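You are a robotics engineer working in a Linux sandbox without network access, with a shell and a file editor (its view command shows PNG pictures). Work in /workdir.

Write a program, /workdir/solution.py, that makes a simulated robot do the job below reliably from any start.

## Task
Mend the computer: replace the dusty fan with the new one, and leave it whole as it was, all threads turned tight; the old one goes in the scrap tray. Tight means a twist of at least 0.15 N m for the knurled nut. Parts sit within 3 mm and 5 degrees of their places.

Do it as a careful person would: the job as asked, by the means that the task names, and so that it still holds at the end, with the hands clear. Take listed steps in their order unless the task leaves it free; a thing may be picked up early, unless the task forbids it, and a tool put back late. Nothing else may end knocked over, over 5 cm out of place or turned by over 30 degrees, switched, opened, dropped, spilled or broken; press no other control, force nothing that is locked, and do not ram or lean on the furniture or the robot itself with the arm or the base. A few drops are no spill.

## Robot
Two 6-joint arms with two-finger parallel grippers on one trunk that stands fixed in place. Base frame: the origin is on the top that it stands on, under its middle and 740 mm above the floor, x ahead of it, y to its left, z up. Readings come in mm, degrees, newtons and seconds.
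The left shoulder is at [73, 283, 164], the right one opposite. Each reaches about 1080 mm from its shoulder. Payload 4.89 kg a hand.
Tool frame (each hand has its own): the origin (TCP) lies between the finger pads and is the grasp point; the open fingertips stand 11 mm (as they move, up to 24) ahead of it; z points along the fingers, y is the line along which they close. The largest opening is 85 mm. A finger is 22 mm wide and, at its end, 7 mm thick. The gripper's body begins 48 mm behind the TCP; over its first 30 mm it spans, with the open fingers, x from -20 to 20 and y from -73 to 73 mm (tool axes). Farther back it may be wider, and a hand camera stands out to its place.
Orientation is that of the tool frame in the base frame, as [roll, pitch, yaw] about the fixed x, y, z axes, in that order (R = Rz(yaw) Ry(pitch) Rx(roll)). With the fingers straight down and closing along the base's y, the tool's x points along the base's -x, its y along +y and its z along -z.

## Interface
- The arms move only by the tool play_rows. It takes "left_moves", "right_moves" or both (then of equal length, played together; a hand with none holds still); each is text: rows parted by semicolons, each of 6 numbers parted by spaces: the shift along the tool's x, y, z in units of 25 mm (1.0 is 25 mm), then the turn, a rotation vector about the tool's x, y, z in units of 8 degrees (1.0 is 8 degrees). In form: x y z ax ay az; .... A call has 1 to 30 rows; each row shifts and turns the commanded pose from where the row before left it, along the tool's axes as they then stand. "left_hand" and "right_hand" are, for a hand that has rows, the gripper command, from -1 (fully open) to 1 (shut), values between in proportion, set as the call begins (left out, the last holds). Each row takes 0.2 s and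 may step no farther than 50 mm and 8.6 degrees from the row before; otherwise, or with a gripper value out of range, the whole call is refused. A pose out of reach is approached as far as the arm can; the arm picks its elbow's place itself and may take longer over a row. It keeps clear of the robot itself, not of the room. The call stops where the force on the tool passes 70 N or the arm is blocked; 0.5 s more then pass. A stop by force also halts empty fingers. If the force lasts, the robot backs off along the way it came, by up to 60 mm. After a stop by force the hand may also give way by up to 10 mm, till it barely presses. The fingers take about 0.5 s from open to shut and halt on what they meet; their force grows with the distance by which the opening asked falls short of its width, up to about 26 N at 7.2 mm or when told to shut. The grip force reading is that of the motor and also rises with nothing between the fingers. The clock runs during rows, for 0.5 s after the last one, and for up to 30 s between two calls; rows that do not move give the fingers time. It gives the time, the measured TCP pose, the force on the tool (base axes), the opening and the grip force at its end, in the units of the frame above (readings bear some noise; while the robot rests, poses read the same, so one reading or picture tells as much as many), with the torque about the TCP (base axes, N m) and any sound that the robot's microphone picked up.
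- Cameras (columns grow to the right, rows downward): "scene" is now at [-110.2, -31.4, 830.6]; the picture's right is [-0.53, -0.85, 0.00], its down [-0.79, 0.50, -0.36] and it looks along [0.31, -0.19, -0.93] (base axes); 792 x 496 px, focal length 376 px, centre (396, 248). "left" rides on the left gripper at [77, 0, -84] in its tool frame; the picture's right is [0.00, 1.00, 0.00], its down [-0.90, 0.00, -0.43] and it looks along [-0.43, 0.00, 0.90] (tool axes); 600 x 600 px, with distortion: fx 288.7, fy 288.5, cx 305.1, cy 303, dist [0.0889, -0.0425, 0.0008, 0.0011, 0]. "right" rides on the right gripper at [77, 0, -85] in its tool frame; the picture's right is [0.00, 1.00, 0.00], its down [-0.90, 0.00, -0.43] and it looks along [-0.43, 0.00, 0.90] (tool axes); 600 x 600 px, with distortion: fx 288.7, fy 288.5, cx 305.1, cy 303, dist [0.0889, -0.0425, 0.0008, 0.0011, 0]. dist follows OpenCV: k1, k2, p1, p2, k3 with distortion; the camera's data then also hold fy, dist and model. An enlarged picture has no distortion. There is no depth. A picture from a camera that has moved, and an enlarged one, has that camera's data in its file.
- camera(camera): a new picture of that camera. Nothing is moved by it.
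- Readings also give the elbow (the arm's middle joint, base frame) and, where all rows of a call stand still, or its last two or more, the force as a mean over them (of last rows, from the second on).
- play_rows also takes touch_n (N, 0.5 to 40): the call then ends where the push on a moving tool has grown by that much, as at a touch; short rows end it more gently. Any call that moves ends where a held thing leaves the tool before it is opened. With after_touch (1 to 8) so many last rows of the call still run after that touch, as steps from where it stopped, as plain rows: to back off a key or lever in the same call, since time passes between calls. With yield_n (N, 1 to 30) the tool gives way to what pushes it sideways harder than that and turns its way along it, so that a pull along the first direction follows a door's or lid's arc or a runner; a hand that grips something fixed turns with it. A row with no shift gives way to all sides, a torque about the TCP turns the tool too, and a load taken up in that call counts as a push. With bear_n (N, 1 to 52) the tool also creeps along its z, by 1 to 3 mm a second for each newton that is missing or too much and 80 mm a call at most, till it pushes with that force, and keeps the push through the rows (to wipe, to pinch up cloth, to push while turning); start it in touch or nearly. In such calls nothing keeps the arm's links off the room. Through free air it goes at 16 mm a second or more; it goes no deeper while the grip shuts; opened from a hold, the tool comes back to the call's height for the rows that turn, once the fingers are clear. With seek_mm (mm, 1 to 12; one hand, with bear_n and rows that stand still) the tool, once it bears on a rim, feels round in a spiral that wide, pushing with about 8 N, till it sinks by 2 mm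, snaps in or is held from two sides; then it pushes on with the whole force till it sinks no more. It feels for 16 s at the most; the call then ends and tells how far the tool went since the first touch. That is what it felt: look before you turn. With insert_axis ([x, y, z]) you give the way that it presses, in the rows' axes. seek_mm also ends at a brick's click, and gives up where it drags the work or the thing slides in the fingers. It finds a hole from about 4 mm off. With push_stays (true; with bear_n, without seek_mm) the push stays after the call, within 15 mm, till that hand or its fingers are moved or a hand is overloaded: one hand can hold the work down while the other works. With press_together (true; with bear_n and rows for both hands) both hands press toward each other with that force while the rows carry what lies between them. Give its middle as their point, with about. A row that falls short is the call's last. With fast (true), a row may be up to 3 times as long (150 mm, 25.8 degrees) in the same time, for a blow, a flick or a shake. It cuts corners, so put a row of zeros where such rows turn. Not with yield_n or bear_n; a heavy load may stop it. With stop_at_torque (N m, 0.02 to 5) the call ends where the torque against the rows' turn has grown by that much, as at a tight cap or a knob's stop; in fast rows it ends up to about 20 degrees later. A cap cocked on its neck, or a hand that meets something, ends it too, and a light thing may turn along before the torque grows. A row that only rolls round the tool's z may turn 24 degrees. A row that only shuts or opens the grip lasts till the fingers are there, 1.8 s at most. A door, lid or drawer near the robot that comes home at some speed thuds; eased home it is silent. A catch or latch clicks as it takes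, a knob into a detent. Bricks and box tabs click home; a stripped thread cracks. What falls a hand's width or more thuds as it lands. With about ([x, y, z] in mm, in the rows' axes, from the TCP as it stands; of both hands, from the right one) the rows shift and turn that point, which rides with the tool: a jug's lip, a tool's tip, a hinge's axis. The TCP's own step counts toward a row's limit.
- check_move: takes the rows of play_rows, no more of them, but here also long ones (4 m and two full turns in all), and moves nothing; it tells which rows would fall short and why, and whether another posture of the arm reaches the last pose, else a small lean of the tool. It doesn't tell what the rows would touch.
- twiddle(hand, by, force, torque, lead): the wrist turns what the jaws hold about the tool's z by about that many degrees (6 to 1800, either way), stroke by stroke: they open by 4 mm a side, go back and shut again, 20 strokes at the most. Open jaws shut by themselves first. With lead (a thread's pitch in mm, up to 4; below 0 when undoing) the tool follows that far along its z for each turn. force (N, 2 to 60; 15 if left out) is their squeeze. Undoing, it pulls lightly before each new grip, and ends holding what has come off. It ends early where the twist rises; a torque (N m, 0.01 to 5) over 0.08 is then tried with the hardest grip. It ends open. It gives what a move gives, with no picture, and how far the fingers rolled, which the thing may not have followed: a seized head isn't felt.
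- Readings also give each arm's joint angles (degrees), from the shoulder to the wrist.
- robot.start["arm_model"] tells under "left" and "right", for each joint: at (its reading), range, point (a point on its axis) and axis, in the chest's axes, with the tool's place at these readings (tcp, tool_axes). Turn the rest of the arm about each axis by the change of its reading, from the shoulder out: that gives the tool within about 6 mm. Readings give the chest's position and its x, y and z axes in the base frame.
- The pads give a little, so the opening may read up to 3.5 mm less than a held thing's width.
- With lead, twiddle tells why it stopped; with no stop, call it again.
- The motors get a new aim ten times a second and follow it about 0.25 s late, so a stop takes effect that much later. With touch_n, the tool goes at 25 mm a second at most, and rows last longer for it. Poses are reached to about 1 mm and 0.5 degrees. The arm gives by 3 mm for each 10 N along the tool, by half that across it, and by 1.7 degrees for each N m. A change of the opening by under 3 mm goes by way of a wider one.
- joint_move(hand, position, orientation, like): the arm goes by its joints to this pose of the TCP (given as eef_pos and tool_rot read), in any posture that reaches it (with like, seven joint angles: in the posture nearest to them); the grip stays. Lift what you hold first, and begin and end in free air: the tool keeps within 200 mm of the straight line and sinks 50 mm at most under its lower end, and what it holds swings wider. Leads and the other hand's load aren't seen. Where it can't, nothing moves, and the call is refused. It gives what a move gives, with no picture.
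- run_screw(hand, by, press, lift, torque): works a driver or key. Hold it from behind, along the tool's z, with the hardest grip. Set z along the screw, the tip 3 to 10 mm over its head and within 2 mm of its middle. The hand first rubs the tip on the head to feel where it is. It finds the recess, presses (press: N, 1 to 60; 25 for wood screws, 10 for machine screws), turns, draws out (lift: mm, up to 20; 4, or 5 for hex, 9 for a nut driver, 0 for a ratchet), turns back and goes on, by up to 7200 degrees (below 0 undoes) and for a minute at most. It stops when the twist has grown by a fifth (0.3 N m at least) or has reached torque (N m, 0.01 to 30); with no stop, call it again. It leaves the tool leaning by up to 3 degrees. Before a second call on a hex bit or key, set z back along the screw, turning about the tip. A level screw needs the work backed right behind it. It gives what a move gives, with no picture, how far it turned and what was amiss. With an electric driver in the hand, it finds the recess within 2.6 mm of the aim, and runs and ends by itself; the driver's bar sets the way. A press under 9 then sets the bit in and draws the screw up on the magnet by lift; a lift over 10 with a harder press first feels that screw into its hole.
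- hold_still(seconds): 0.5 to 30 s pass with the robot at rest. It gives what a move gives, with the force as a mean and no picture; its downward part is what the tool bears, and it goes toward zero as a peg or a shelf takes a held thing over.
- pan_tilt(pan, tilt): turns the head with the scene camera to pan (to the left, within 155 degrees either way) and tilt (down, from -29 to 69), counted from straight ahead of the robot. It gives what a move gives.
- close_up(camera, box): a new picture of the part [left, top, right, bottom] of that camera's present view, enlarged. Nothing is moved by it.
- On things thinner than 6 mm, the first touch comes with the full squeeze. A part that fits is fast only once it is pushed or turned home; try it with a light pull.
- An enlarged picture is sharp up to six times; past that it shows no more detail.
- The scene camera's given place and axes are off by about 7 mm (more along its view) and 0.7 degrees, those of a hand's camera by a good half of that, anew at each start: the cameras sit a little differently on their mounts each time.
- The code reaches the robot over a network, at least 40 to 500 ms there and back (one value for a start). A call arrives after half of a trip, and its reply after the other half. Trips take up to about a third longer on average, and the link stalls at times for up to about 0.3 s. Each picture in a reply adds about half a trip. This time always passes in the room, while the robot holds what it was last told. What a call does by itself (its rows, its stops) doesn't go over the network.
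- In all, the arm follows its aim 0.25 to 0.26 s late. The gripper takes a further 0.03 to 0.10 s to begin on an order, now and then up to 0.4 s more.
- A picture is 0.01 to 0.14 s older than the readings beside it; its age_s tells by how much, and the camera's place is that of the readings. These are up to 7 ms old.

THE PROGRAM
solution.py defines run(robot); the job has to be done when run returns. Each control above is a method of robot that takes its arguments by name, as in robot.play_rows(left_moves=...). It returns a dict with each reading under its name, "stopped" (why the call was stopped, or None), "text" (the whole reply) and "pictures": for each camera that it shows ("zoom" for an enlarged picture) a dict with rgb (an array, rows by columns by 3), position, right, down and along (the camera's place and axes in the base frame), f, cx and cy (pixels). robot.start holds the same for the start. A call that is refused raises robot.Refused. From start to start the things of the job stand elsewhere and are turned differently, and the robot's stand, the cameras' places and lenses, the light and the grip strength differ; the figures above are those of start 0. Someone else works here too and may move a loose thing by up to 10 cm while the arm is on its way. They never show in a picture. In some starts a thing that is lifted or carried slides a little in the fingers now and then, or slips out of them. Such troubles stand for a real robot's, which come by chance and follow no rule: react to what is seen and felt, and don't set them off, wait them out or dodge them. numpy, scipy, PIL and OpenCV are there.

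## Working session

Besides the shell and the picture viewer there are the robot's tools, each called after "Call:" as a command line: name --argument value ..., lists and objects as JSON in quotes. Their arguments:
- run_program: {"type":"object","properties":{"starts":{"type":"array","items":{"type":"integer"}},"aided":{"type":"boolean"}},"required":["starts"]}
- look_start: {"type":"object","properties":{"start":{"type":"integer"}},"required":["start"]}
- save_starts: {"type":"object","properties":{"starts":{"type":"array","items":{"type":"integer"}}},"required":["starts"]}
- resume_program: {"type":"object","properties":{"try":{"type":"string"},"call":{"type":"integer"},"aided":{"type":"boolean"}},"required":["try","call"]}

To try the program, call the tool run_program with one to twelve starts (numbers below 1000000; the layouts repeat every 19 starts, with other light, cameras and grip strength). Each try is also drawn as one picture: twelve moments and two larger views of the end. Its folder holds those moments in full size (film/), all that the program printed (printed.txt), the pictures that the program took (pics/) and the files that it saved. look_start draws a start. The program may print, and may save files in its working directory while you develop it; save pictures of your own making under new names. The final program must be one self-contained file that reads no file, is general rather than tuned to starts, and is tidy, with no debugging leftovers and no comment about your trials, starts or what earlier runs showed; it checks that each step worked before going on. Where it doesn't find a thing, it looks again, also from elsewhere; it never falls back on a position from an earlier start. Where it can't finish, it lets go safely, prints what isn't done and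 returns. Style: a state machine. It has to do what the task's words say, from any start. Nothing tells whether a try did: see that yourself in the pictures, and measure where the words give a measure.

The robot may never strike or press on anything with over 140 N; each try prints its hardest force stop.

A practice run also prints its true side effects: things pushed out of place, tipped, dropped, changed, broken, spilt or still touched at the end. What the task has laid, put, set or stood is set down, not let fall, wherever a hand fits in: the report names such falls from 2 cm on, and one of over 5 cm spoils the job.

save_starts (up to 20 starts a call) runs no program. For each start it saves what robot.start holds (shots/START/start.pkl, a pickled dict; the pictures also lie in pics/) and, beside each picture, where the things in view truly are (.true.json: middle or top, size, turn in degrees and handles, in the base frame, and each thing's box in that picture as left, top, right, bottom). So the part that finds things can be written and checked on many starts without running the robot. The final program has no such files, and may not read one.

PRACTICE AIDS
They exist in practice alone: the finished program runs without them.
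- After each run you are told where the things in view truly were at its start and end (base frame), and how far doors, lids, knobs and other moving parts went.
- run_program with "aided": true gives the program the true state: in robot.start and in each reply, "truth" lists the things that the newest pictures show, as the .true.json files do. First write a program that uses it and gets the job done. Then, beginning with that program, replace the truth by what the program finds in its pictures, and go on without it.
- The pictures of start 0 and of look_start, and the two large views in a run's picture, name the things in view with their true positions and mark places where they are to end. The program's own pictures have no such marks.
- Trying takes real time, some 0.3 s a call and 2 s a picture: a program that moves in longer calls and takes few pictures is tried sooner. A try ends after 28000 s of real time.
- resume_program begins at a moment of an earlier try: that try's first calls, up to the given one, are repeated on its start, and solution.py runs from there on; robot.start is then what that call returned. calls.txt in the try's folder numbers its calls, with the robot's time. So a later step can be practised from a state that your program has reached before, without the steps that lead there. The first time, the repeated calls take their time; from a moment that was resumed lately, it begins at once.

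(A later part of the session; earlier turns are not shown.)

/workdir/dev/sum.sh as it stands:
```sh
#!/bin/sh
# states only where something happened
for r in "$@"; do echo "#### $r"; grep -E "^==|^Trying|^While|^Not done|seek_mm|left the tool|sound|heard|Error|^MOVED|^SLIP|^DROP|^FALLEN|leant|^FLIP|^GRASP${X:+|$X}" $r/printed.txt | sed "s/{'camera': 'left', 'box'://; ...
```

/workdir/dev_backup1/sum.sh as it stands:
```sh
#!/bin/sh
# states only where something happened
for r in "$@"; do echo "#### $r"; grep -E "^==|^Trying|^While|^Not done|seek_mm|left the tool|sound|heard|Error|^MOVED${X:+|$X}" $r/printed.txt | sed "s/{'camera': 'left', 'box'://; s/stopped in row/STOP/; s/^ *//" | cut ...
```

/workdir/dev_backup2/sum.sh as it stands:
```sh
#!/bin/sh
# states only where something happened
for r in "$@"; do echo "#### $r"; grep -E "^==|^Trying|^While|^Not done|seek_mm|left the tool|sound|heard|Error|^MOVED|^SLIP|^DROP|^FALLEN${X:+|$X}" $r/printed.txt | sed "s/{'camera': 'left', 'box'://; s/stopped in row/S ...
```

Call:
run_program --starts '[100,102,103,112,117,126]' --aided true

```text
start 100: the program ran to its end; ended at 1254 s after 724 calls; force stops 0; side effects: none; picture: runs/029_start100/film.png
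truly, at the start (base frame, mm): fan middle [219.0, -97.0, 18.0], turned 5.0 degrees; air duct middle [146.0, 132.0, 46.0], turned -90.0 degrees; knurled nut middle [146.0, 100.0, 60.0], turned -90.0 degrees; dusty fan middle [146.0, 160.0, 43.0], turned -90.0 degrees; scrap tray top [151.0, -223.0, 4.0], turned -83.0 degrees; computer leaflet middle [506.0, 515.0, 133.0], turned -90.0 degrees; vice jaw middle [740.0, 199.0, 130.0], slid to -0.0 (shut 0.0, open 80.0); vice screw bar middle [740.0, 125.0, 106.0], turned to 0.0 degrees (shut 0.0, open 200.0)
truly, at the end (base frame, mm): fan middle [219.0, -97.0, 18.0], turned 5.0 degrees; air duct middle [397.0, -40.0, 7.0], turned -102.0 degrees; knurled nut middle [376.0, 100.0, 7.0], turned 23.0 degrees; dusty fan middle [475.0, 133.0, 8.0], turned -91.0 degrees; scrap tray top [151.0, -223.0, 4.0], turned -83.0 degrees; computer leaflet middle [506.0, 515.0, 133.0], turned -90.0 degrees; red patch lead middle [270.0, 530.0, 2.0]
truly, parts that move: vice jaw slides from 0 (shut) to 80 (open) mm: -0 at the start, -0 to -0 on the way, -0 at the end; vice screw bar turns from 0 (shut) to 200 (open) degrees: 0 at the start, 0 to 0 on the way, 0 at the end

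start 102: the program ran to its end; ended at 1094 s after 607 calls; force stops 0; side effects: none; picture: runs/029_start102/film.png
truly, at the start (base frame, mm): fan middle [240.0, -27.0, 18.0], turned -9.0 degrees; air duct middle [196.0, 132.0, 46.0], turned -90.0 degrees; knurled nut middle [196.0, 100.0, 60.0], turned -90.0 degrees; dusty fan middle [196.0, 160.0, 43.0], turned -90.0 degrees; scrap tray top [194.0, -225.0, 4.0], turned -91.0 degrees; computer leaflet middle [556.0, 515.0, 133.0], turned -90.0 degrees; vice screw bar middle [790.0, 125.0, 106.0], turned to 0.0 degrees (shut 0.0, open 200.0); vice jaw middle [790.0, 199.0, 130.0], slid to -0.0 (shut 0.0, open 80.0); red patch lead middle [320.0, 530.0, 2.0]
truly, at the end (base frame, mm): fan middle [240.0, -27.0, 18.0], turned -9.0 degrees; air duct middle [188.0, 137.0, 46.0], turned -91.0 degrees; knurled nut middle [229.0, 106.0, 33.0], turned 77.0 degrees; dusty fan middle [189.0, 164.0, 43.0], turned -91.0 degrees; scrap tray top [194.0, -225.0, 4.0], turned -91.0 degrees; computer leaflet middle [556.0, 515.0, 133.0], turned -90.0 degrees; red patch lead middle [320.0, 530.0, 2.0]; yellow patch lead middle [320.0, 594.0, 2.0]
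truly, parts that move: vice screw bar turns from 0 (shut) to 200 (open) degrees: 0 at the start, 0 to 0 on the way, 0 at the end; vice jaw slides from 0 (shut) to 80 (open) mm: -0 at the start, -0 to -0 on the way, -0 at the end

start 103: the program ran to its end; ended at 1312 s after 759 calls; force stops 0; side effects: none; picture: runs/029_start103/film.png
truly, at the start (base frame, mm): fan middle [244.0, -111.0, 18.0], turned 135.0 degrees; air duct middle [196.0, 132.0, 46.0], turned -90.0 degrees; knurled nut middle [196.0, 100.0, 60.0], turned -90.0 degrees; dusty fan middle [196.0, 160.0, 43.0], turned -90.0 degrees; scrap tray top [193.0, -222.0, 4.0], turned -90.0 degrees; computer leaflet middle [547.0, 530.0, 133.0], turned -90.0 degrees; vice jaw middle [790.0, 200.0, 130.0], slid to -0.0 (shut 0.0, open 80.0); red patch lead middle [320.0, 530.0, 2.0]; vice screw bar middle [790.0, 125.0, 106.0], turned to 0.0 degrees (shut 0.0, open 200.0); yellow patch lead middle [320.0, 594.0, 2.0]
truly, at the end (base frame, mm): fan middle [194.0, 163.0, 43.0], turned -92.0 degrees; air duct middle [192.0, 135.0, 46.0], turned -93.0 degrees; knurled nut middle [191.0, 104.0, 60.0], turned 87.0 degrees; dusty fan middle [193.0, -224.0, 12.0], turned -150.0 degrees; scrap tray top [193.0, -222.0, 4.0], turned -90.0 degrees; computer leaflet middle [547.0, 530.0, 133.0], turned -90.0 degrees; red patch lead middle [320.0, 530.0, 2.0]; yellow patch lead middle [320.0, 594.0, 2.0]
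truly, parts that move: vice jaw slides from 0 (shut) to 80 (open) mm: -0 at the start, -0 to -0 on the way, -0 at the end; vice screw bar turns from 0 (shut) to 200 (open) degrees: 0 at the start, 0 to 0 on the way, 0 at the end

start 112: the program ran to its end; ended at 993 s after 682 calls; force stops 0; side effects: none; picture: runs/029_start112/film.png
truly, at the start (base frame, mm): fan middle [70.0, -147.0, 8.0], turned 64.0 degrees; air duct middle [196.0, 32.0, 46.0], turned -90.0 degrees; knurled nut middle [196.0, 0.0, 60.0], turned -90.0 degrees; dusty fan middle [196.0, 60.0, 43.0], turned -90.0 degrees; vice jaw middle [790.0, 100.0, 130.0], slid to -0.0 (shut 0.0, open 80.0); repair board middle [249.0, -30.0, 5.0], turned -90.0 degrees; vice screw bar middle [790.0, 25.0, 106.0], turned to 0.0 degrees (shut 0.0, open 200.0); class computer middle [214.0, 30.0, 37.0], turned -90.0 degrees; computer leaflet middle [556.0, 415.0, 133.0], turned -90.0 degrees
truly, at the end (base frame, mm): fan middle [196.0, 61.0, 43.0], turned -91.0 degrees; air duct middle [195.0, 32.0, 46.0], turned -91.0 degrees; knurled nut middle [194.0, 1.0, 60.0], turned 75.0 degrees; dusty fan middle [166.0, -328.0, 12.0], turned -146.0 degrees; scrap tray top [165.0, -330.0, 4.0], turned -87.0 degrees; computer leaflet middle [556.0, 415.0, 133.0], turned -90.0 degrees; red patch lead middle [320.0, 430.0, 2.0]; yellow patch lead middle [320.0, 494.0, 2.0]; black patch lead middle [320.0, 558.0, 2.0]
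truly, parts that move: vice jaw slides from 0 (shut) to 80 (open) mm: -0 at the start, -0 to -0 on the way, -0 at the end; vice screw bar turns from 0 (shut) to 200 (open) degrees: 0 at the start, 0 to 0 on the way, 0 at the end

start 117: the program ran to its end; ended at 1133 s after 642 calls; force stops 0; side effects: none; picture: runs/029_start117/film.png
truly, at the start (base frame, mm): fan middle [151.0, -183.0, 18.0], turned 59.0 degrees; air duct middle [196.0, 32.0, 46.0], turned -90.0 degrees; knurled nut middle [196.0, 0.0, 60.0], turned -90.0 degrees; dusty fan middle [196.0, 60.0, 43.0], turned -90.0 degrees; vice jaw middle [790.0, 99.0, 130.0], slid to -0.0 (shut 0.0, open 80.0); vice screw bar middle [790.0, 25.0, 106.0], turned to 0.0 degrees (shut 0.0, open 200.0); computer leaflet middle [549.0, 408.0, 133.0], turned -90.0 degrees
truly, at the end (base frame, mm): fan middle [195.0, 59.0, 43.0], turned -91.0 degrees; air duct middle [195.0, 32.0, 46.0], turned -90.0 degrees; knurled nut middle [194.0, 0.0, 60.0], turned 137.0 degrees; dusty fan middle [183.0, -332.0, 12.0], turned -142.0 degrees; scrap tray top [183.0, -333.0, 4.0], turned -82.0 degrees; computer leaflet middle [549.0, 408.0, 133.0], turned -90.0 degrees; red patch lead middle [320.0, 430.0, 2.0]; yellow patch lead middle [320.0, 494.0, 2.0]; black patch lead middle [320.0, 558.0, 2.0]
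truly, parts that move: vice jaw slides from 0 (shut) to 80 (open) mm: -0 at the start, -0 to -0 on the way, -0 at the end; vice screw bar turns from 0 (shut) to 200 (open) degrees: 0 at the start, 0 to 0 on the way, 0 at the end

start 126: the program ran to its end; ended at 779 s after 536 calls; force stops 0; side effects: none; picture: runs/029_start126/film.png
truly, at the start (base frame, mm): fan middle [149.0, -105.0, 18.0], turned -129.0 degrees; air duct middle [196.0, 132.0, 46.0], turned -90.0 degrees; knurled nut middle [196.0, 100.0, 60.0], turned -90.0 degrees; dusty fan middle [196.0, 160.0, 43.0], turned -90.0 degrees; scrap tray top [165.0, -240.0, 4.0], turned -102.0 degrees; computer leaflet middle [556.0, 515.0, 133.0], turned -90.0 degrees; vice jaw middle [790.0, 199.0, 130.0], slid to -0.0 (shut 0.0, open 80.0); vice screw bar middle [790.0, 125.0, 106.0], turned to 0.0 degrees (shut 0.0, open 200.0); red patch lead middle [320.0, 530.0, 2.0]; balance pan middle [870.0, 621.0, 153.0], turned 0.0 degrees; lab balance tare button middle [930.0, 501.0, 121.0], slid to -0.0 (shut 0.0, open 2.0)
truly, at the end (base frame, mm): fan middle [195.0, 162.0, 43.0], turned -92.0 degrees; air duct middle [195.0, 134.0, 46.0], turned -92.0 degrees; knurled nut middle [193.0, 102.0, 60.0], turned 127.0 degrees; dusty fan middle [166.0, -239.0, 12.0], turned -102.0 degrees; scrap tray top [165.0, -240.0, 4.0], turned -102.0 degrees; computer leaflet middle [556.0, 515.0, 133.0], turned -90.0 degrees; red patch lead middle [320.0, 530.0, 2.0]; yellow patch lead middle [320.0, 594.0, 2.0]
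truly, parts that move: vice jaw slides from 0 (shut) to 80 (open) mm: -0 at the start, -0 to -0 on the way, -0 at the end; vice screw bar turns from 0 (shut) to 200 (open) degrees: 0 at the start, 0 to 0 on the way, 0 at the end; lab balance tare button slides from 0 (shut) to 2 (open) mm: -0 at the start, -0 to -0 on the way, -0 at the end
```

```bash
cd /workdir; ls runs | tail -8; W=170 N=80 dev/sum.sh runs/029_start100 runs/029_start102; wc -l dev/p*.py
```

```text
028_start120
028_start121
029_start100
029_start102
029_start103
029_start112
029_start117
029_start126
#### runs/029_start100
STOW_NUT: DROP nut at [32.3  0.2 31.9]
STOW_NUT: FALLEN nut [157.9  97.   52.8] yaw 130.4 tilt 179.4 0.97 | true ([158.0, 97.0, 60.0], 16.0, 180) [37.4 14.   7. ] 8s
STOW_NUT: GRASP nut tilt 179 turn 154 gap 42 held pitch 119 hand tilt 60 at [-12.5   6.1 -23.2] room 2.9 1s
STOW_NUT: DROP nut at [36.9 13.8 19.4]
STOW_NUT: FALLEN nut [158.   58.5  34. ] yaw 172.7 tilt 1.2 0.88 | true ([158.0, 59.0, 28.0], 23.0, 0) [ 75.4  15.  -24.7] 20s
STOW_NUT: GRASP nut tilt 1 turn 268 gap 32 held pitch -61 hand tilt 60 at [ 0.5 14.  13. ] room -1.2 1s
STOW_NUT: Trying to put the nut aside: the fingers find no room beside the nut.
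STOW_NUT: FALLEN nut [158.1  58.5  34.6] yaw -113.1 tilt 1.1 0.90 | true ([158.0, 59.0, 28.0], 23.0, 0) [ 75.4  15.1 -25.1] 7s
STOW_NUT: GRASP nut tilt 1 turn 212 gap 42 held pitch 14 hand tilt 15 at [-3.5 -2.2 18. ] room -6.3 2s
STOW_NUT: Trying to put the nut aside: the nut has moved.
STOW_NUT: FALLEN nut [158.2  58.4  34.3] yaw -71.9 tilt 0.1 0.93 | true ([158.0, 59.0, 28.0], 23.0, 0) [ 75.1  14.8 -24.9] 7s
STOW_NUT: GRASP nut tilt 0 turn 164 gap 42 held pitch 15 hand tilt 15 at [-4.3  1.3 18. ] room 0.3 2s
STOW_NUT: Trying to put the nut aside: the nut has moved.
STOW_NUT: FALLEN nut [158.1  58.5  34. ] yaw -88.5 tilt 2.7 0.90 | true ([158.0, 59.0, 28.0], 23.0, 0) [ 75.2  14.8 -24.8] 6s
STOW_NUT: GRASP nut tilt 3 turn 188 gap 42 held pitch -17 hand tilt 15 at [ 5.3  0.9 17.5] room -7.2 1s
STOW_NUT: Trying to put the nut aside: the fingers find no room beside the nut.
STOW_NUT: FALLEN nut [158.   58.4  34.2] yaw -73.9 tilt 0.7 0.91 | true ([158.0, 59.0, 28.0], 23.0, 0) [ 75.5  15.  -24.8] 7s
STOW_NUT: GRASP nut tilt 1 turn 158 gap 42 held pitch -61 hand tilt 60 at [12.8 -5.3 13.3] room -2.3 1s
STOW_DUCT: DROP duct at [15.  23.4 32.2]
STOW_DUCT: FALLEN duct [173.3 111.5  55. ] yaw -112.3 tilt 29.5 0.93 | true ([170.0, 112.0, 49.0], -112.0, 29) [22.1 26.  -4. ] 16s
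STOW_DUCT: GRASP duct tilt 30 turn 180 gap 64 held pitch -0 hand tilt 30 at [ 0.1 -0.6  9.6] room 2.2 2s
STOW_DUCT: DROP duct at [21.9 27.3 24.7]
STOW_DUCT: FALLEN duct [182.4 104.2  50.8] yaw -103.5 tilt 29.2 0.96 | true ([179.0, 105.0, 45.0], -103.0, 29) [28.8 34.7 -7.9] 16s
STOW_DUCT: GRASP duct tilt 29 turn 180 gap 64 held pitch -0 hand tilt 29 at [-42.1  -2.9  13.7] room 2.5 2s
SCRAP_FAN: DROP dusty fan at [32.3  1.7 35.6]
SCRAP_FAN: FALLEN dusty fan [165.9  60.9  49.2] yaw -0.5 tilt 50.8 0.93 | true ([166.0, 67.0, 45.0], -90.0, 51) [67.1 23.3 -8.1] 37s
SCRAP_FAN: GRASP dusty fan tilt 51 turn 90 gap 66 held pitch -0 hand tilt 51 at [0. 0. 9.] room 6.1 1s
SCRAP_FAN: Trying to put the dusty fan in the scrap tray: the dusty fan is not where it was put.
SCRAP_FAN: FALLEN dusty fan [474.4 132.9  14.2] yaw -91.0 tilt 0.2 0.94 | true ([475.0, 133.0, 8.0], -91.0, 0) [ -6.4 330.2 -44.9] 17s
SCRAP_FAN: Trying to put the dusty fan in the scrap tray: the dusty fan is nowhere to be seen.
SCRAP_FAN: FALLEN dusty fan [474.6 132.9  14. ] yaw -91.0 tilt 0.2 0.93 | true ([475.0, 133.0, 8.0], -91.0, 0) [ -6.4 330.2 -44.9] 19s
SCRAP_FAN: Trying to put the dusty fan in the scrap tray: the dusty fan is nowhere to be seen.
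SCRAP_FAN: FALLEN dusty fan [474.6 132.7  14.3] yaw -1.0 tilt 0.2 0.96 | true ([475.0, 133.0, 8.0], -91.0, 0) [ -6.4 330.2 -44.9] 19s
SCRAP_FAN: Trying to put the dusty fan in the scrap tray: the dusty fan is nowhere to be seen.
SCRAP_FAN: FALLEN dusty fan [474.6 132.9  14.1] yaw -91.0 tilt 0.2 0.94 | true ([475.0, 133.0, 8.0], -91.0, 0) [ -6.4 330.2 -44.9] 18s
SCRAP_FAN: Trying to put the dusty fan in the scrap tray: the dusty fan is nowhere to be seen.
SCRAP_FAN: FALLEN dusty fan [474.4 132.8  13.7] yaw -91.0 tilt 0.1 0.95 | true ([475.0, 133.0, 8.0], -91.0, 0) [ -6.4 330.2 -44.9] 16s
SCRAP_FAN: Trying to put the dusty fan in the scrap tray: the dusty fan is nowhere to be seen.
SCRAP_FAN: FALLEN dusty fan [474.5 132.8  14. ] yaw -91.0 tilt 0.1 0.96 | true ([475.0, 133.0, 8.0], -91.0, 0) [ -6.4 330.2 -44.9] 15s
SCRAP_FAN: Trying to put the dusty fan in the scrap tray: the dusty fan is nowhere to be seen.
SCRAP_FAN: Not done: put the dusty fan in the scrap tray; fit the new fan; fit the duct; set the nut on its stud; run the nut down; tighten the nut; look the work over.
#### runs/029_start102
STOW_NUT: DROP nut at [32.1  0.3 33.8]
STOW_NUT: FALLEN nut [193.3 101.8  72.4] yaw 118.7 tilt 0.2 0.99 | true ([193.0, 102.0, 65.0], 151.0, 0) [31.8 -0.2 11.2] 6s
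UNSCREW: Trying to unscrew the nut: the nut doesn't come off.
STOW_NUT: DROP nut at [31.6 58.3 19.2]
STOW_NUT: FALLEN nut [223.5 101.5  31.9] yaw -46.6 tilt 122.2 0.90 | true ([229.0, 101.0, 35.0], 92.0, 121) [ 35.1  40.1 -18.8] 14s
STOW_NUT: GRASP nut tilt 122 turn 245 gap 42 held pitch -150 hand tilt 48 at [-10.3  14.  -24.5] room -6.0 2s
STOW_NUT: Trying to put the nut aside: the fingers find no room beside the nut.
STOW_NUT: FALLEN nut [223.6 101.6  32. ] yaw 26.8 tilt 122.2 0.84 | true ([229.0, 101.0, 35.0], 92.0, 121) [ 35.3  39.8 -18.5] 39s
STOW_NUT: GRASP nut tilt 122 turn 109 gap 42 held pitch -150 hand tilt 48 at [-12.3 -12.9 -24.9] room -5.5 2s
STOW_NUT: Trying to put the nut aside: the fingers find no room beside the nut.
STOW_NUT: FALLEN nut [223.7 101.4  32.2] yaw -47.5 tilt 122.7 0.84 | true ([229.0, 101.0, 35.0], 92.0, 121) [ 35.1  39.9 -18.8] 39s
STOW_NUT: GRASP nut tilt 123 turn 454 gap 42 held pitch 171 hand tilt 41 at [-12.3   5.2 -26.1] room -7.6 2s
STOW_NUT: Trying to put the nut aside: the fingers have missed the nut.
STOW_NUT: FALLEN nut [189.  165.2  48.9] yaw -90.8 tilt 143.5 0.78 | true ([229.0, 106.0, 33.0], 77.0, 90) [ 29.9  39.9 -21. ] 37s
STOW_NUT: GRASP nut tilt 144 turn -163 gap 42 held pitch 144 hand tilt 0 at [-11.7  -3.5 -20.5] room -3.4 2s
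STOW_NUT: Trying to put the nut aside: the fingers have missed the nut.
STOW_NUT: FALLEN nut None 0.00 | true ([229.0, 106.0, 33.0], 77.0, 90) [ 30.3  40.6 -21.1] 39s
STOW_NUT: FALLEN nut [187.4 162.4  49.2] yaw 87.6 tilt 153.9 0.76 | true ([229.0, 106.0, 33.0], 77.0, 90) [ 30.3  40.6 -21.1] 38s
STOW_NUT: GRASP nut tilt 154 turn -103 gap 42 held pitch 157 hand tilt 0 at [ -6.3  -6.7 -22.9] room -2.0 2s
STOW_NUT: Trying to put the nut aside: the fingers have missed the nut.
STOW_NUT: FALLEN nut [190.6 164.1  49.2] yaw 102.7 tilt 154.1 0.78 | true ([229.0, 106.0, 33.0], 77.0, 90) [ 29.9  40.5 -20.7] 34s
STOW_NUT: GRASP nut tilt 154 turn 140 gap 42 held pitch 157 hand tilt 0 at [ -3.2   8.6 -22.9] room -2.4 2s
STOW_NUT: Trying to put the nut aside: the fingers have missed the nut.
STOW_NUT: Not done: put the nut aside; put the duct aside; put the dusty fan in the scrap tray; fit the new fan; fit the duct; set the nut on its stud; run the nut down; tighten th
  121 dev/p1_geom.py
  142 dev/p2_parts.py
  142 dev/p3_view.py
  180 dev/p4_search.py
  170 dev/p5_arm.py
  764 dev/p6_job.py
   29 dev/park.py
 1548 total
```

```bash
cd /workdir/dev; cat p1_geom.py p2_parts.py
```

```text
"""Replaces the computer's dusty fan with the new one.

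The right arm is swung out of the way and the left one does the job: nut off, duct off, old fan
into the tray, new fan on its pins, duct on, nut on and tight. Things are found by fitting their
outlines to pictures, and every step is checked by sight or touch before the next begins.
"""
from dataclasses import dataclass
from enum import Enum
from typing import Callable

import cv2
import numpy as np
from scipy.optimize import least_squares
from scipy.spatial.transform import Rotation


# ---------------------------------------------------------------- poses (4 x 4, mm and degrees)

def pose(position=(0, 0, 0), rotation=np.eye(3)):
    t = np.eye(4)
    t[:3, :3], t[:3, 3] = rotation, position
    return t


def level(x, y, z, yaw=0.0):
    return pose((x, y, z), Rotation.from_euler('z', yaw, degrees=True).as_matrix())


def nudge(step):
    """The pose for a shift and a rotation vector, six numbers."""
    return pose(step[:3], Rotation.from_rotvec(step[3:6], degrees=True).as_matrix())


def difference(a, b):
    """The six numbers that nudge pose a to pose b."""
    t = np.linalg.inv(a) @ b
    return np.r_[t[:3, 3], Rotation.from_matrix(t[:3, :3]).as_rotvec(degrees=True)]


def raised(t, by):
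    return pose((0, 0, by)) @ t


def place(t, points):
    return np.asarray(points, float) @ t[:3, :3].T + t[:3, 3]


def unit(vectors):
    return vectors / np.linalg.norm(vectors, axis=-1, keepdims=True)


def yaw_of(t):
    return float(np.degrees(np.arctan2(t[1, 0], t[0, 0])))


def tilt_of(t):
    return float(np.degrees(np.arccos(np.clip(t[2, 2], -1, 1))))


def levelled(t):
    return level(*t[:3, 3], yaw_of(t))


def apart(a, b):
    """The level distance between two poses."""
    return float(np.hypot(*(a[:2, 3] - b[:2, 3])))


def wrap(angle, period=360.0):
    return (angle + period / 2) % period - period / 2


def corners(x, y, z):
    return np.array([(a, b, c) for a in x for b in y for c in z], float)


def outside(points, x, y, length, width):
    """The level distance of points from a rectangle; below 0 inside."""
    beyond = np.abs(points[..., :2] - (x, y)) - (length / 2, width / 2)
    return np.linalg.norm(np.maximum(beyond, 0), axis=-1) + np.minimum(beyond.max(-1), 0)


# ---------------------------------------------------------------- outlines of things

def rectangle(x, y, length, width, pitch=3.0, margin=1.0):
    """Points along a rectangle, each with its outward normal."""
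    rows = []
    for side in (-1, 1):
        for s in np.linspace(-1, 1, max(2, round(length / pitch))) * (length / 2 - margin):
            rows.append((x + s, y + side * width / 2, 0, side))
        for s in np.linspace(-1, 1, max(2, round(width / pitch))) * (width / 2 - margin):
            rows.append((x + side * length / 2, y + s, side, 0))
    return np.array(rows)


def circle(x, y, radius, count, hole=False):
    turn = (np.arange(count) + 0.5) * 2 * np.pi / count
    normal = np.c_[np.cos(turn), np.sin(turn)]
    return np.c_[(x, y) + radius * normal, -normal if hole else normal]


def edge(line, z, shade, slopes=(-99, 99)):
    """An edge at height z, as rows of: point, normal, shade, two slopes, and +1 for a view from above.
    Shade: +1 or -1 as the thing is lighter or darker than what lies beyond the edge, 0 for either.
    Slopes: how far out along the normal the camera may stand, for each mm of its height, for the edge to show."""
    one = np.ones((len(line), 1))
    return np.c_[line[:, :2], z * one, line[:, 2:], 0 * one, shade * one, one * slopes, one]


def silhouette(line, top, bottom, shade):
    """A wall shows its upper edge where it faces away, its lower one where it faces the camera."""
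    return np.vstack([edge(line, top, shade, (-99, 0)), edge(line, bottom, shade, (0, 99))])


def shifted(outline, by):
    return outline + np.r_[by, np.zeros(7)]


def underside(outline, height):
    """The outline that a thing of that height shows when turned over, in the frame of the upright thing."""
    return shifted(outline * (1, -1, -1, 1, -1, 1, 1, 1, 1, -1), (0, 0, -height))


# ---------------------------------------------------------------- the things of the job
# Each thing's frame has its origin in the middle of its top face. The computer's frame is that
# of the seated duct, with x pointing from the fan to the stud.

FAN_X, STUD_X = -27.55, 32.4


def computer_outline():
    rim_inside = rectangle(2.4, 17.9, 174.5, 144.5, 6, 2) * (1, 1, -1, -1)
    return np.vstack(
        [edge(rectangle(2.4, 17.9, 179.6, 149.6, 6, 2), -19.6, 0, (-99, 0)), edge(rim_inside, -19.6, 1),
         edge(rectangle(-32.5, 61, 67.6, 27.7, 5, 1.5), -27.15, 0, (-99, 0)),
         edge(circle(-67.2, -36.8, 9.55, 14), -28.9, 1)]
        + [edge(rectangle(44.4 + 22 * k, 78.9, 15.55, 19.8, 4, 1.5), -20.3, 1) for k in (-1, 0, 1)]
        + [edge(circle(77.2, -26.05 + 11 * k, 3.8, 8), -23.6, 1) for k in (-1, 0, 1)]
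        + [edge(rectangle(-56.5 + 16 * k, 61, 11.1, 14.1, 4, 1.5), -26.2, -1, (-99, 0.1)) for k in range(4)])


def duct_outline():
    rim = rectangle(0, 0, 112.6, 56.6, 3, 1.5)
    return np.vstack([edge(rim, 0, 1, (-99, 0)), edge(rim, 0, 0, (0.15, 99)),
                      edge(rim[rim[:, 2] < 0.5], -13.6, 1, (0.1, 99)),
                      silhouette(circle(FAN_X, 0, 21.9, 48, hole=True), 0, -2.3, 1),
                      silhouette(circle(STUD_X, 0, 3.2, 12, hole=True), 0, -2.3, 0)])


def nut_outline():
    rim, boss, hole = circle(0, 0, 12.25, 48), circle(0, 0, 7.4, 24), circle(0, 0, 2.9, 20, hole=True)
    top = [silhouette(rim, -1, -7.9, 0), edge(circle(0, 0, 11.4, 24), 0, 0, (0.15, 99)), edge(hole, 0, 1),
           edge(boss, -14, 0, (1.1, 99))]
    bottom = [silhouette(rim, -6.1, -13, 0), edge(boss, 0, 0), edge(hole, 0, 0)]
    return np.vstack(top + [underside(np.vstack(bottom), 14)])


def fan_outline(shade):
    rim = rectangle(0, 0, 50, 50, 2.5)
    frame = [silhouette(rim, 0, -15, shade), edge(rim, 0, 0, (0.12, 99)), edge(circle(0, 0, 22.9, 24, hole=True), 0, 1)]
    frame += [edge(circle(x, y, 2.2, 6, hole=True), 0, 1) for x in (-20, 20) for y in (-20, 20)]
    struts = np.r_[rectangle(0, 0, 46, 3.2, 2.5), rectangle(0, 0, 3.2, 46, 2.5)]
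    struts = struts[np.abs(np.hypot(*struts[:, :2].T) - 16) < 5.5]
    return np.vstack(frame + [edge(circle(0, 0, 8.9, 32), 0, 1), underside(np.vstack(frame + [edge(struts, 0, 1)]), 15)])


def tray_outline():
    return np.vstack([edge(rectangle(0, 0, 119.3, 98.3, 4, 12), -0.6, -1, (-99, 0)),
                      edge(rectangle(0, 0, 114, 96.2, 6, 12) * (1, 1, -1, -1), -0.5, 1, (-99, 0)),
                      edge(rectangle(0, 0, 118, 96, 12, 12), -25, -1, (0.1, 99))])


def walls(x, y, length, width, top):
    return (*((x + side * (length - 3) / 2, y, 3, width, top) for side in (-1, 1)),
            *((x, y + side * (width - 3) / 2, length, 3, top) for side in (-1, 1)))


COMPUTER_BLOCKS = (*walls(2.4, 17.9, 180, 150, -19.6), (2.4, 17.9, 180, 150, -32), (-32.5, 61, 68, 28, -26),
                   (44.4, 78.9, 60, 20, -20.3), (77.2, -26, 8, 30, -23.6), (FAN_X, 0, 54, 54, -18),
                   (FAN_X, 0, 44, 44, -8), (STUD_X, 0, 46, 52, -5), (STUD_X, 0, 6, 6, 11))


def ring(radius, z=0.0):
    return edge(circle(0, 0, radius, 24), z, 0)[:, :3]


def tint(view, where, points):
    """The colour at points of a thing, as parts of red, green and blue that add up to 1."""
    colour = view.colour(place(where, points)) + 10
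    return colour / colour.sum()


def looks_like_duct(view, where):
    return np.ptp(tint(view, where, corners((2, 10, 50), (-22, -12, 12, 22), (0,)))) < 0.12


def looks_like_nut(view, where):
    rgb, clear = view.sample(place(where, np.r_[ring(5.5, -2), ring(9, -2)])[None])
    dark, light = np.percentile(rgb[clear].mean(1), (15, 85)) if clear.any() else (0, 255)
    return light < 2.2 * dark + 40 and np.ptp(tint(view, where, ring(8, -2))) < 0.2


def hub_blueness(view, where):
    """How blue a fan's hub looks, and whether that is the side with the label."""
    labelled = place(np.linalg.inv(where), view.camera[:3, 3])[2] > 0
    red, _, blue = tint(view, where, ring(6, 0 if labelled else -15))
    return blue - red, labelled


def looks_like_new_fan(view, where):
    blueness, labelled = hub_blueness(view, where)
    return blueness > 0.08 if labelled else -0.06 < blueness < 0.08


def looks_like_dusty_fan(view, where):
    return hub_blueness(view, where)[0] < 0.08


def looks_like_tray(view, where):
    red, green, blue = tint(view, where, edge(rectangle(0, 0, 112, 92, 6, 12), -2, 0)[:, :3])
    return red > max(green, blue) + 0.05


def looks_like_computer(view, where):
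    red, green, _ = tint(view, where, corners(range(-60, 70, 8), (-44, -38, 36, 42), (-32,)))
    return green > red - 0.04


@dataclass(eq=False)
class Thing:
    name: str
    outline: np.ndarray
    looks_right: Callable
    size: tuple                 # length, width and height
    period: float               # the turn after which its outline repeats; 0 for a round thing
    middle: tuple = (0, 0, 0)   # of the top of its box, in its frame
    stands: float = 0           # the height of its frame over the table, if it is never lifted
    grip_height: float = 0      # of the TCP over its top
    open_gap: float = 0         # of the fingers as they come down round it
    seat: np.ndarray = None     # its pose in the computer's frame
    entry: float = 0            # how far over its seat it can first touch
    blocks: tuple = ()          # its solid parts: x, y, length, width and top; its box if none are given
    least_share: float = 0.62   # of its outline that has to lie on edges for it to count as seen
    rolls: int = 180            # how far it may turn over as it falls
    seated: bool = False
    fallen: bool = False        # whether it may lean or lie on something
    where: np.ndarray = None    # its pose when last seen

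    def box(self, where, margin=0.0):
        length, width, height = self.size
        return place(where, self.middle + corners(np.array((-1, 1)) * (length / 2 + margin),
                                                  np.array((-1, 1)) * (width / 2 + margin), (-height, 0)))

    def distance(self, points):
        """The level distance of points from its box; below 0 inside."""
        return outside(place(np.linalg.inv(self.where), points), *self.middle[:2], *self.size[:2])

    def clearance(self, where, points, margin, slope):
        """How far points stay over slopes that fall away from a margin round its solid parts."""
        to_level = np.linalg.inv(levelled(where))
        local, box = place(to_level, points), self.box(to_level @ where)
        return min((local[:, 2] - top + slope * np.maximum(outside(local, *block) - margin, 0)).min()
                   for *block, top in self.blocks or [(*box.mean(0)[:2], *np.ptp(box, axis=0)[:2], box[:, 2].max())])
```

```bash
cd /workdir/dev; cat p3_view.py p4_search.py
```

```text
# ---------------------------------------------------------------- pictures

def camera_pose(picture):
    axes = np.column_stack([picture['right'], picture['down'], picture['along']])
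    return pose(picture['position'], Rotation.from_matrix(axes).as_matrix())


class View:
    """A picture with the pose of its camera and, for a hand's camera, that of the hand."""

    def __init__(self, picture, tool=None, mount=None):
        self.picture, self.tool = picture, tool
        self.camera = camera_pose(picture) if tool is None else tool @ mount
        self.image = cv2.GaussianBlur(picture['rgb'].astype(np.float32), (0, 0), 0.8)
        self.clear = np.ones(self.image.shape[:2], np.uint8)

    def project(self, points, camera=None):
        camera = self.camera if camera is None else camera
        local = (np.asarray(points, float) - camera[:3, 3]) @ camera[:3, :3]
        depth = np.maximum(local[..., 2], 1.0)
        x, y = np.clip(local[..., 0] / depth, -1.4, 1.4), np.clip(local[..., 1] / depth, -1.4, 1.4)
        pic = self.picture
        if pic.get('dist') is not None:
            k1, k2, p1, p2, k3 = pic['dist']
            r2 = np.minimum(x * x + y * y, 2.2)
            gain = 1 + r2 * (k1 + r2 * (k2 + r2 * k3))
            x, y = (x * gain + 2 * p1 * x * y + p2 * (r2 + 2 * x * x),
                    y * gain + 2 * p2 * x * y + p1 * (r2 + 2 * y * y))
        return np.stack([pic['cx'] - 0.5 + pic['f'] * x, pic['cy'] - 0.5 + pic.get('fy', pic['f']) * y], -1)

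    def pixel_mm(self, point):
        """The width of a pixel at that point."""
        return float(np.linalg.norm(point - self.camera[:3, 3]) / self.picture['f'])

    def hide(self, points):
        """Leaves out the part of the picture that the body with these corners covers."""
        hull = cv2.convexHull(self.project(points).round().astype(np.int32))
        cv2.fillConvexPoly(self.clear, hull, 0)

    def sample(self, points):
        """Colours at a two-dimensional array of points, and which of them are in plain view."""
        if not len(points):
            return np.zeros(points.shape, np.float32), np.zeros(points.shape[:2], bool)
        at = self.project(points).astype(np.float32)
        return (cv2.remap(self.image, at, None, cv2.INTER_LINEAR, borderMode=cv2.BORDER_REPLICATE),
                cv2.remap(self.clear, at, None, cv2.INTER_NEAREST) > 0)

    def colour(self, points):
        """The median colour of those points that are in view."""
        rgb, clear = self.sample(points[None])
        return np.median(rgb[clear], axis=0) if clear.any() else np.full(3, np.nan)

    def plan(self, frame, half, step):
        """The frame's xy plane as seen from straight above: columns along x, rows along y."""
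        count = np.round(np.broadcast_to(half, 2) / step).astype(int)
        x, y = np.meshgrid(*(np.arange(-n, n + 1) * step for n in count))
        return self.sample(place(frame, np.stack([x, y, 0 * x], -1)))


def showing(outline, where, view):
    """Those points of an outline whose edges face the camera in the right way."""
    toward = place(np.linalg.inv(where), view.camera[:3, 3]) - outline[:, :3]
    height = toward[:, 2] * outline[:, 9]
    slope = (toward * outline[:, 3:6]).sum(1) / np.maximum(height, 1)
    return outline[(height > 0) & (slope > outline[:, 7]) & (slope <= outline[:, 8])]


def seen_edges(outline, where, view):
    """The points that show, with their places, their edges' directions, and their normals square to the line of sight."""
    points = showing(outline, where, view)
    at, along = place(where, points[:, :3]), np.cross(points[:, 3:6], (0, 0, 1)) @ where[:3, :3].T * points[:, 9:]
    normal = np.cross(unit(view.camera[:3, 3] - at), along)
    broadside = np.linalg.norm(normal, axis=1) > 0.35
    return points[broadside], at[broadside], along[broadside], unit(normal[broadside])


class Matches:
    """The edges that a picture shows within reach (mm) of an outline's points."""

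    def __init__(self, view, outline, where, reach):
        points, at, along, normal = seen_edges(outline, where, view)
        pixel = view.pixel_mm(where[:3, 3])
        step = max(0.5 * pixel, reach / 20)
        count = max(4, int(np.ceil(reach / step)))
        across = np.arange(-count - 1, count + 2) * step
        line = at[:, None] + across[:, None] * normal[:, None]
        samples = [view.sample(line + shift * along[:, None]) for shift in (-0.4, 0, 0.4)]
        rgb = np.mean([colours for colours, _ in samples], axis=0)
        clear = samples[1][1][:, count - 3:count + 6].all(1)

        fall = (rgb[:, :-2] - rgb[:, 2:]) * pixel / step
        shade = points[:, 6:7]
        strength = np.where(shade == 0, np.sqrt((fall ** 2).mean(2)), shade * fall.mean(2))
        contrast = strength / (rgb[:, 1:-1].mean(2) + 25)
        peak = (strength[:, 1:-1] >= strength[:, :-2]) & (strength[:, 1:-1] > strength[:, 2:])
        merit = (peak & samples[1][1][:, 2:-2]) * np.sqrt(np.maximum(contrast[:, 1:-1], 0))
        best = (merit * np.exp(-(across[2:-2] / (count * step)) ** 2)).argmax(1)
        row = np.arange(len(points))
        found = clear & (merit[row, best] > np.sqrt(LEAST_CONTRAST))
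        a, b, c = (strength[row, best + k] for k in range(3))
        offset = across[best + 2] + step * 0.5 * (a - c) / np.minimum(a - 2 * b + c, -1e-6)

        self.view, self.in_view, self.pixel = view, int(clear.sum()), pixel
        on_edge = (at + offset[:, None] * normal)[found]
        self.points, self.seen = points[found], view.project(on_edge)
        self.across = pixel * unit(view.project(on_edge + along[found]) - self.seen)[:, ::-1] * (1, -1)

    def misses(self, where, camera=None):
        """How far (mm) each point lies off its edge with the thing at that pose."""
        at = self.view.project(place(where, self.points[:, :3]), camera)
        return ((at - self.seen) * self.across).sum(1)


LEAST_CONTRAST = 0.035


def softened(misses, scale):
    """Residuals whose squares grow only slowly past the scale, so that stray edges count little."""
    return np.sign(misses) * np.sqrt(np.log1p((misses / scale) ** 2))


def fit(views, outline, guess, spread, reaches=(3.0, 1.5, 0.8)):
    """Moves an outline onto the edges in pictures; spread is the guess's doubt on each of six axes.
    Gives the pose, the share of the points in view that lie on an edge, and their number."""
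    step, spread = np.zeros(6), np.asarray(spread, float)

    def misses(step):
        where = guess @ nudge(step)
        return np.concatenate([m.misses(where) for m in matches])

    for reach in reaches:
        matches = [Matches(view, outline, guess @ nudge(step), reach) for view in views]
        in_view, pixel = sum(m.in_view for m in matches), max(m.pixel for m in matches)
        if sum(len(m.points) for m in matches) < 8:
            return guess, 0.0, in_view
        scale = max(reach / 4, 0.5 * pixel)
        step = least_squares(lambda s: np.r_[softened(misses(s), scale), s / spread], step,
                             method='lm', max_nfev=80).x
    slack = max(0.45 if len(views) == 1 else 0.8, 0.7 * pixel)
    return guess @ nudge(step), (np.abs(misses(step)) < slack).sum() / in_view, in_view


def edge_fields(view, frame, half, step):
    """Over a plane: the direction in which it gets lighter, and the doubled direction of its edges."""
    fine = int(np.clip(np.ceil(step / view.pixel_mm(frame[:3, 3]) / 1.5), 1, 4))
    rgb, clear = view.plan(frame, half, step / fine)
    rgb = np.log(cv2.blur(rgb, (fine | 1, fine | 1))[::fine, ::fine] + 20)
    clear = cv2.erode(clear[::fine, ::fine].astype(np.uint8), np.ones((3, 3), np.uint8))
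    gx, gy = cv2.Sobel(rgb, cv2.CV_32F, 1, 0, scale=1 / 8), cv2.Sobel(rgb, cv2.CV_32F, 0, 1, scale=1 / 8)
    lx, ly = gx.mean(2), gy.mean(2)
    light = clear / (np.hypot(lx, ly) + 0.05)
    either = clear / ((gx ** 2 + gy ** 2).mean(2) + 0.05 ** 2)
    fields = lx * light, ly * light, (gx ** 2 - gy ** 2).mean(2) * either, 2 * (gx * gy).mean(2) * either
    return [cv2.GaussianBlur(field, (0, 0), 0.5) for field in fields]


def sweep(view, outline, around, half, turn, step, count=4):
    """Where an outline matches the picture best, as scores with poses: in the xy plane of a pose,
    within half (mm) of it and turn (degrees) to either side."""
    radius = np.hypot(outline[:, 0], outline[:, 1]).max()
    cells, margin = int(np.ceil(half / step)), int(np.ceil(radius / step)) + 1
    size, fields = 2 * cells + 1, {}
    best, best_yaw = np.full((size, size), -1, np.float32), np.zeros((size, size))
    stride = max(1, round(len(outline) / 220))
    steps = int(np.ceil(np.radians(turn) * radius / (1.6 * step)))
    for yaw in np.linspace(-turn, turn, 2 * steps + 1):
        spin = level(0, 0, 0, yaw)
        points = showing(outline[::stride], around @ spin, view)
        (nx, ny, _), shade = place(spin, points[:, 3:6]).T, points[:, 6]
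        doubled = np.c_[nx * nx - ny * ny, 2 * nx * ny]
        doubled -= doubled[shade == 0].sum(0) / max(1, (shade == 0).sum())    # so that stripes match nothing
        weights = np.where(shade[:, None], -shade[:, None] * np.c_[nx, ny], doubled)
        score = np.zeros((size, size), np.float32)
        for at, (wa, wb), first in zip(place(spin, points[:, :3]).tolist(), weights.tolist(), 2 * (shade == 0)):
            height = 3 * round(at[2] / 3)
            if height not in fields:
                fields[height] = edge_fields(view, around @ pose((0, 0, height)), (cells + margin) * step, step)
            u, v = margin + round(at[0] / step), margin + round(at[1] / step)
            a, b = (field[v:v + size, u:u + size] for field in fields[height][first:first + 2])
            score += cv2.addWeighted(a, wa, b, wb, 0)
        score /= max(1, len(points))
        best_yaw[score > best] = yaw
        best = np.maximum(best, score)
    found = []
    for _ in range(count):
        v, u = np.unravel_index(best.argmax(), best.shape)
        if best[v, u] < 0.1:
            break
        found.append((best[v, u], around @ level((u - cells) * step, (v - cells) * step, 0, best_yaw[v, u])))
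        cv2.circle(best, (int(u), int(v)), int(np.ceil(8 / step)), -1, -1)
    return found


# How far a guess may be off: along and about a thing's x, y and z.
STANDING = (4, 4, 0.3, 0.03, 0.03, 4)
LYING = (4, 4, 4, 0.03, 0.03, 4)
HELD = (3, 0.3, 2, 0.2, 3, 0.7)
FREE = (6, 6, 6, 3, 3, 4)
FALLEN = (8, 8, 10, 8, 8, 8)


def track(view, thing, guess, spread, reaches=(3.0, 1.5, 0.8)):
    """The pose of a thing that lies close to a guess, or None if it isn't there."""
    where, share, in_view = max((fit([view], thing.outline, guess, spread, steps) for steps in (reaches, reaches[-2:])),
                                key=lambda result: result[1])
    enough = in_view > 0.25 * len(showing(thing.outline, where, view))
    return where if enough and share > thing.least_share and thing.looks_right(view, where) else None


def detect(view, thing, around, half, spread, turn=180.0):
    """The pose of a thing that lies within half (mm) of a pose, or None if it isn't there."""
    step = float(np.clip(thing.size[0] / 50, 1.2, 2.5) * np.clip(half / 200, 1, 1.3))
    step = max(step, 0.8 * view.pixel_mm(around[:3, 3]))
    for _, guess in sweep(view, thing.outline, around, half, min(turn, thing.period / 2), step):
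        where = track(view, thing, guess, spread, (2 * step + 1, 3.0, 1.5, 0.8))
        if where is not None:
            return where
    return None


def facing(view, point):
    """A frame at that point whose z points at the camera."""
    z = unit(view.camera[:3, 3] - point)
    y = unit(np.cross(z, view.camera[:3, 0]))
    return pose(point, np.column_stack([np.cross(y, z), y, z]))


def attitudes(thing):
    """Poses of a thing round its middle that turn each side of it that may lie uppermost toward z."""
    for polar in range(0, thing.rolls + 1, 18):
        count = max(1, round(thing.period * np.sin(np.radians(polar)) / 22))
        for azimuth in np.arange(count) * thing.period / count:
            yield nudge((0, 0, 0, 0, polar, 0)) @ level(0, 0, thing.size[2] / 2, azimuth)


def flattened(outline, screen, attitude, view):
    """An outline as the camera sees it, drawn on a screen that faces the camera."""
    points, at, _, normal = seen_edges(outline, screen @ attitude, view)
    at, distance = place(np.linalg.inv(screen), at), np.linalg.norm(view.camera[:3, 3] - screen[:3, 3])
    line = np.c_[at[:, :2] * distance / (distance - at[:, 2:]), unit(normal @ screen[:3, :2])]
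    return edge(line, 0, points[:, 6:7])


def guesses_anyhow(view, thing, around, half):
    """The likeliest poses of a thing that may lie any way up, within half (mm) of a pose and about its height."""
    step, eye, hits = float(np.clip(thing.size[0] / 36, 1.2, 3)), view.camera[:3, 3], []
    for nearer in (-25, 0, 25):
        screen = facing(view, around[:3, 3]) @ pose((0, 0, nearer))
        for attitude in attitudes(thing):
            flat = flattened(thing.outline, screen, attitude, view)
            for score, hit in sweep(view, flat[::len(flat) // 90 + 1], screen, half, 180, step):
                spin = level(0, 0, 0, yaw_of(np.linalg.inv(screen) @ hit))
                hits.append((score, unit(hit[:3, 3] - eye), facing(view, hit[:3, 3]) @ spin @ attitude))
    chosen = []
    for _, ray, guess in sorted(hits, key=lambda hit: -hit[0]):
        crowd = [other for at, other in chosen if np.linalg.norm(ray - at) * np.linalg.norm(guess[:3, 3] - eye) < 15]
        alike = sum(guess[:3, 2] @ other[:3, 2] > 0.98 for other in crowd)
        if len(chosen) < 36 and len(crowd) < 14 and alike < 2 and thing.looks_right(view, guess):
            chosen.append((ray, guess))
    return [guess for _, guess in chosen]


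def tumbled(thing, where):
    """A thing's pose, tipped round its middle by all angles and to all sides."""
    up = pose((0, 0, thing.size[2] / 2))
    return [where @ np.linalg.inv(up) @ nudge((0, 0, 0, *angle * axis, 0)) @ up for angle in range(20, 180, 22)
            for axis in circle(0, 0, 1, round(16 * np.sin(np.radians(angle))))[:, 2:]]


def detect_fallen(views, thing, around, half):
    """From pictures taken from several sides: the pose of a thing that may lie any way up, or None."""
    def merit(result):
        where, share, in_view = result
        return share * min(1, in_view / 60) ** 0.5 * any(thing.looks_right(view, where) for view in views)

    def best(count, seen_in, guesses, reaches):
        return sorted((fit(seen_in, thing.outline, guess, FALLEN, reaches) for guess in guesses), key=merit)[-count:]

    winner = (around, 0, 0)
    for view in views:
        singles = best(6, [view], guesses_anyhow(view, thing, around, half), (4.0, 2.0, 0.8))
        winner = max([winner] + best(1, views, [where for where, _, _ in singles], (6.0, 3.0, 1.5)), key=merit)
        if merit(winner) > 0.88:
            return winner[0]
    winner = max([winner] + best(1, views, tumbled(thing, winner[0]), (6.0, 3.0, 1.5)), key=merit)
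    return winner[0] if merit(winner) > 0.72 else None


LABEL_STROKES = ([(-4.3, 0.9), (-3.4, 1.4), (-3.4, -1.4)], [(-4.3, -1.4), (-2.6, -1.4)],
                 [(-2.0, 0.8), (-1.6, 1.35), (-0.8, 1.35), (-0.4, 0.7), (-2.0, -1.4), (-0.3, -1.4)],
                 [(1.9, 1.5), (3.1, -1.5), (4.3, 1.5)])


def read_label(view, where):
    """A fan's pose, turned by the quarter turns that make its '12 V' read along its x."""
    drawn = np.zeros((101, 101), np.uint8)
    cv2.polylines(drawn, [np.round(np.array(line) * 10 + 50).astype(np.int32) for line in LABEL_STROKES],
                  False, 255, 5)
    drawn = cv2.GaussianBlur(drawn.astype(np.float32), (0, 0), 2.5)

    def likeness(candidate):
        seen = view.plan(candidate, 5.6, 0.1)[0].min(2)
        return cv2.matchTemplate(seen, drawn, cv2.TM_CCOEFF_NORMED).max()

    return max((where @ level(0, 0, 0, turn) for turn in (0, 90, 180, 270)), key=likeness)


def solve_mount(sightings, mount, where):
    """From edges of one thing in several pictures: the camera's pose on the hand, and the thing's pose."""
    doubt = np.array((4, 4, 4, 0.5, 0.5, 0.5, 30, 30, 8, 0.2, 0.2, 10))

    def residuals(x, scale):
        thing, camera = where @ nudge(x[6:]), mount @ nudge(x[:6])
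        misses = np.concatenate([m.misses(thing, m.view.tool @ camera) for m in sightings])
        return np.r_[softened(misses, scale) * max(scale, 1), x / doubt]

    x = np.zeros(12)
    for scale in (4, 0.3):
        x = least_squares(residuals, x, args=(scale,), method='lm').x
    return mount @ nudge(x[:6]), where @ nudge(x[6:])
```

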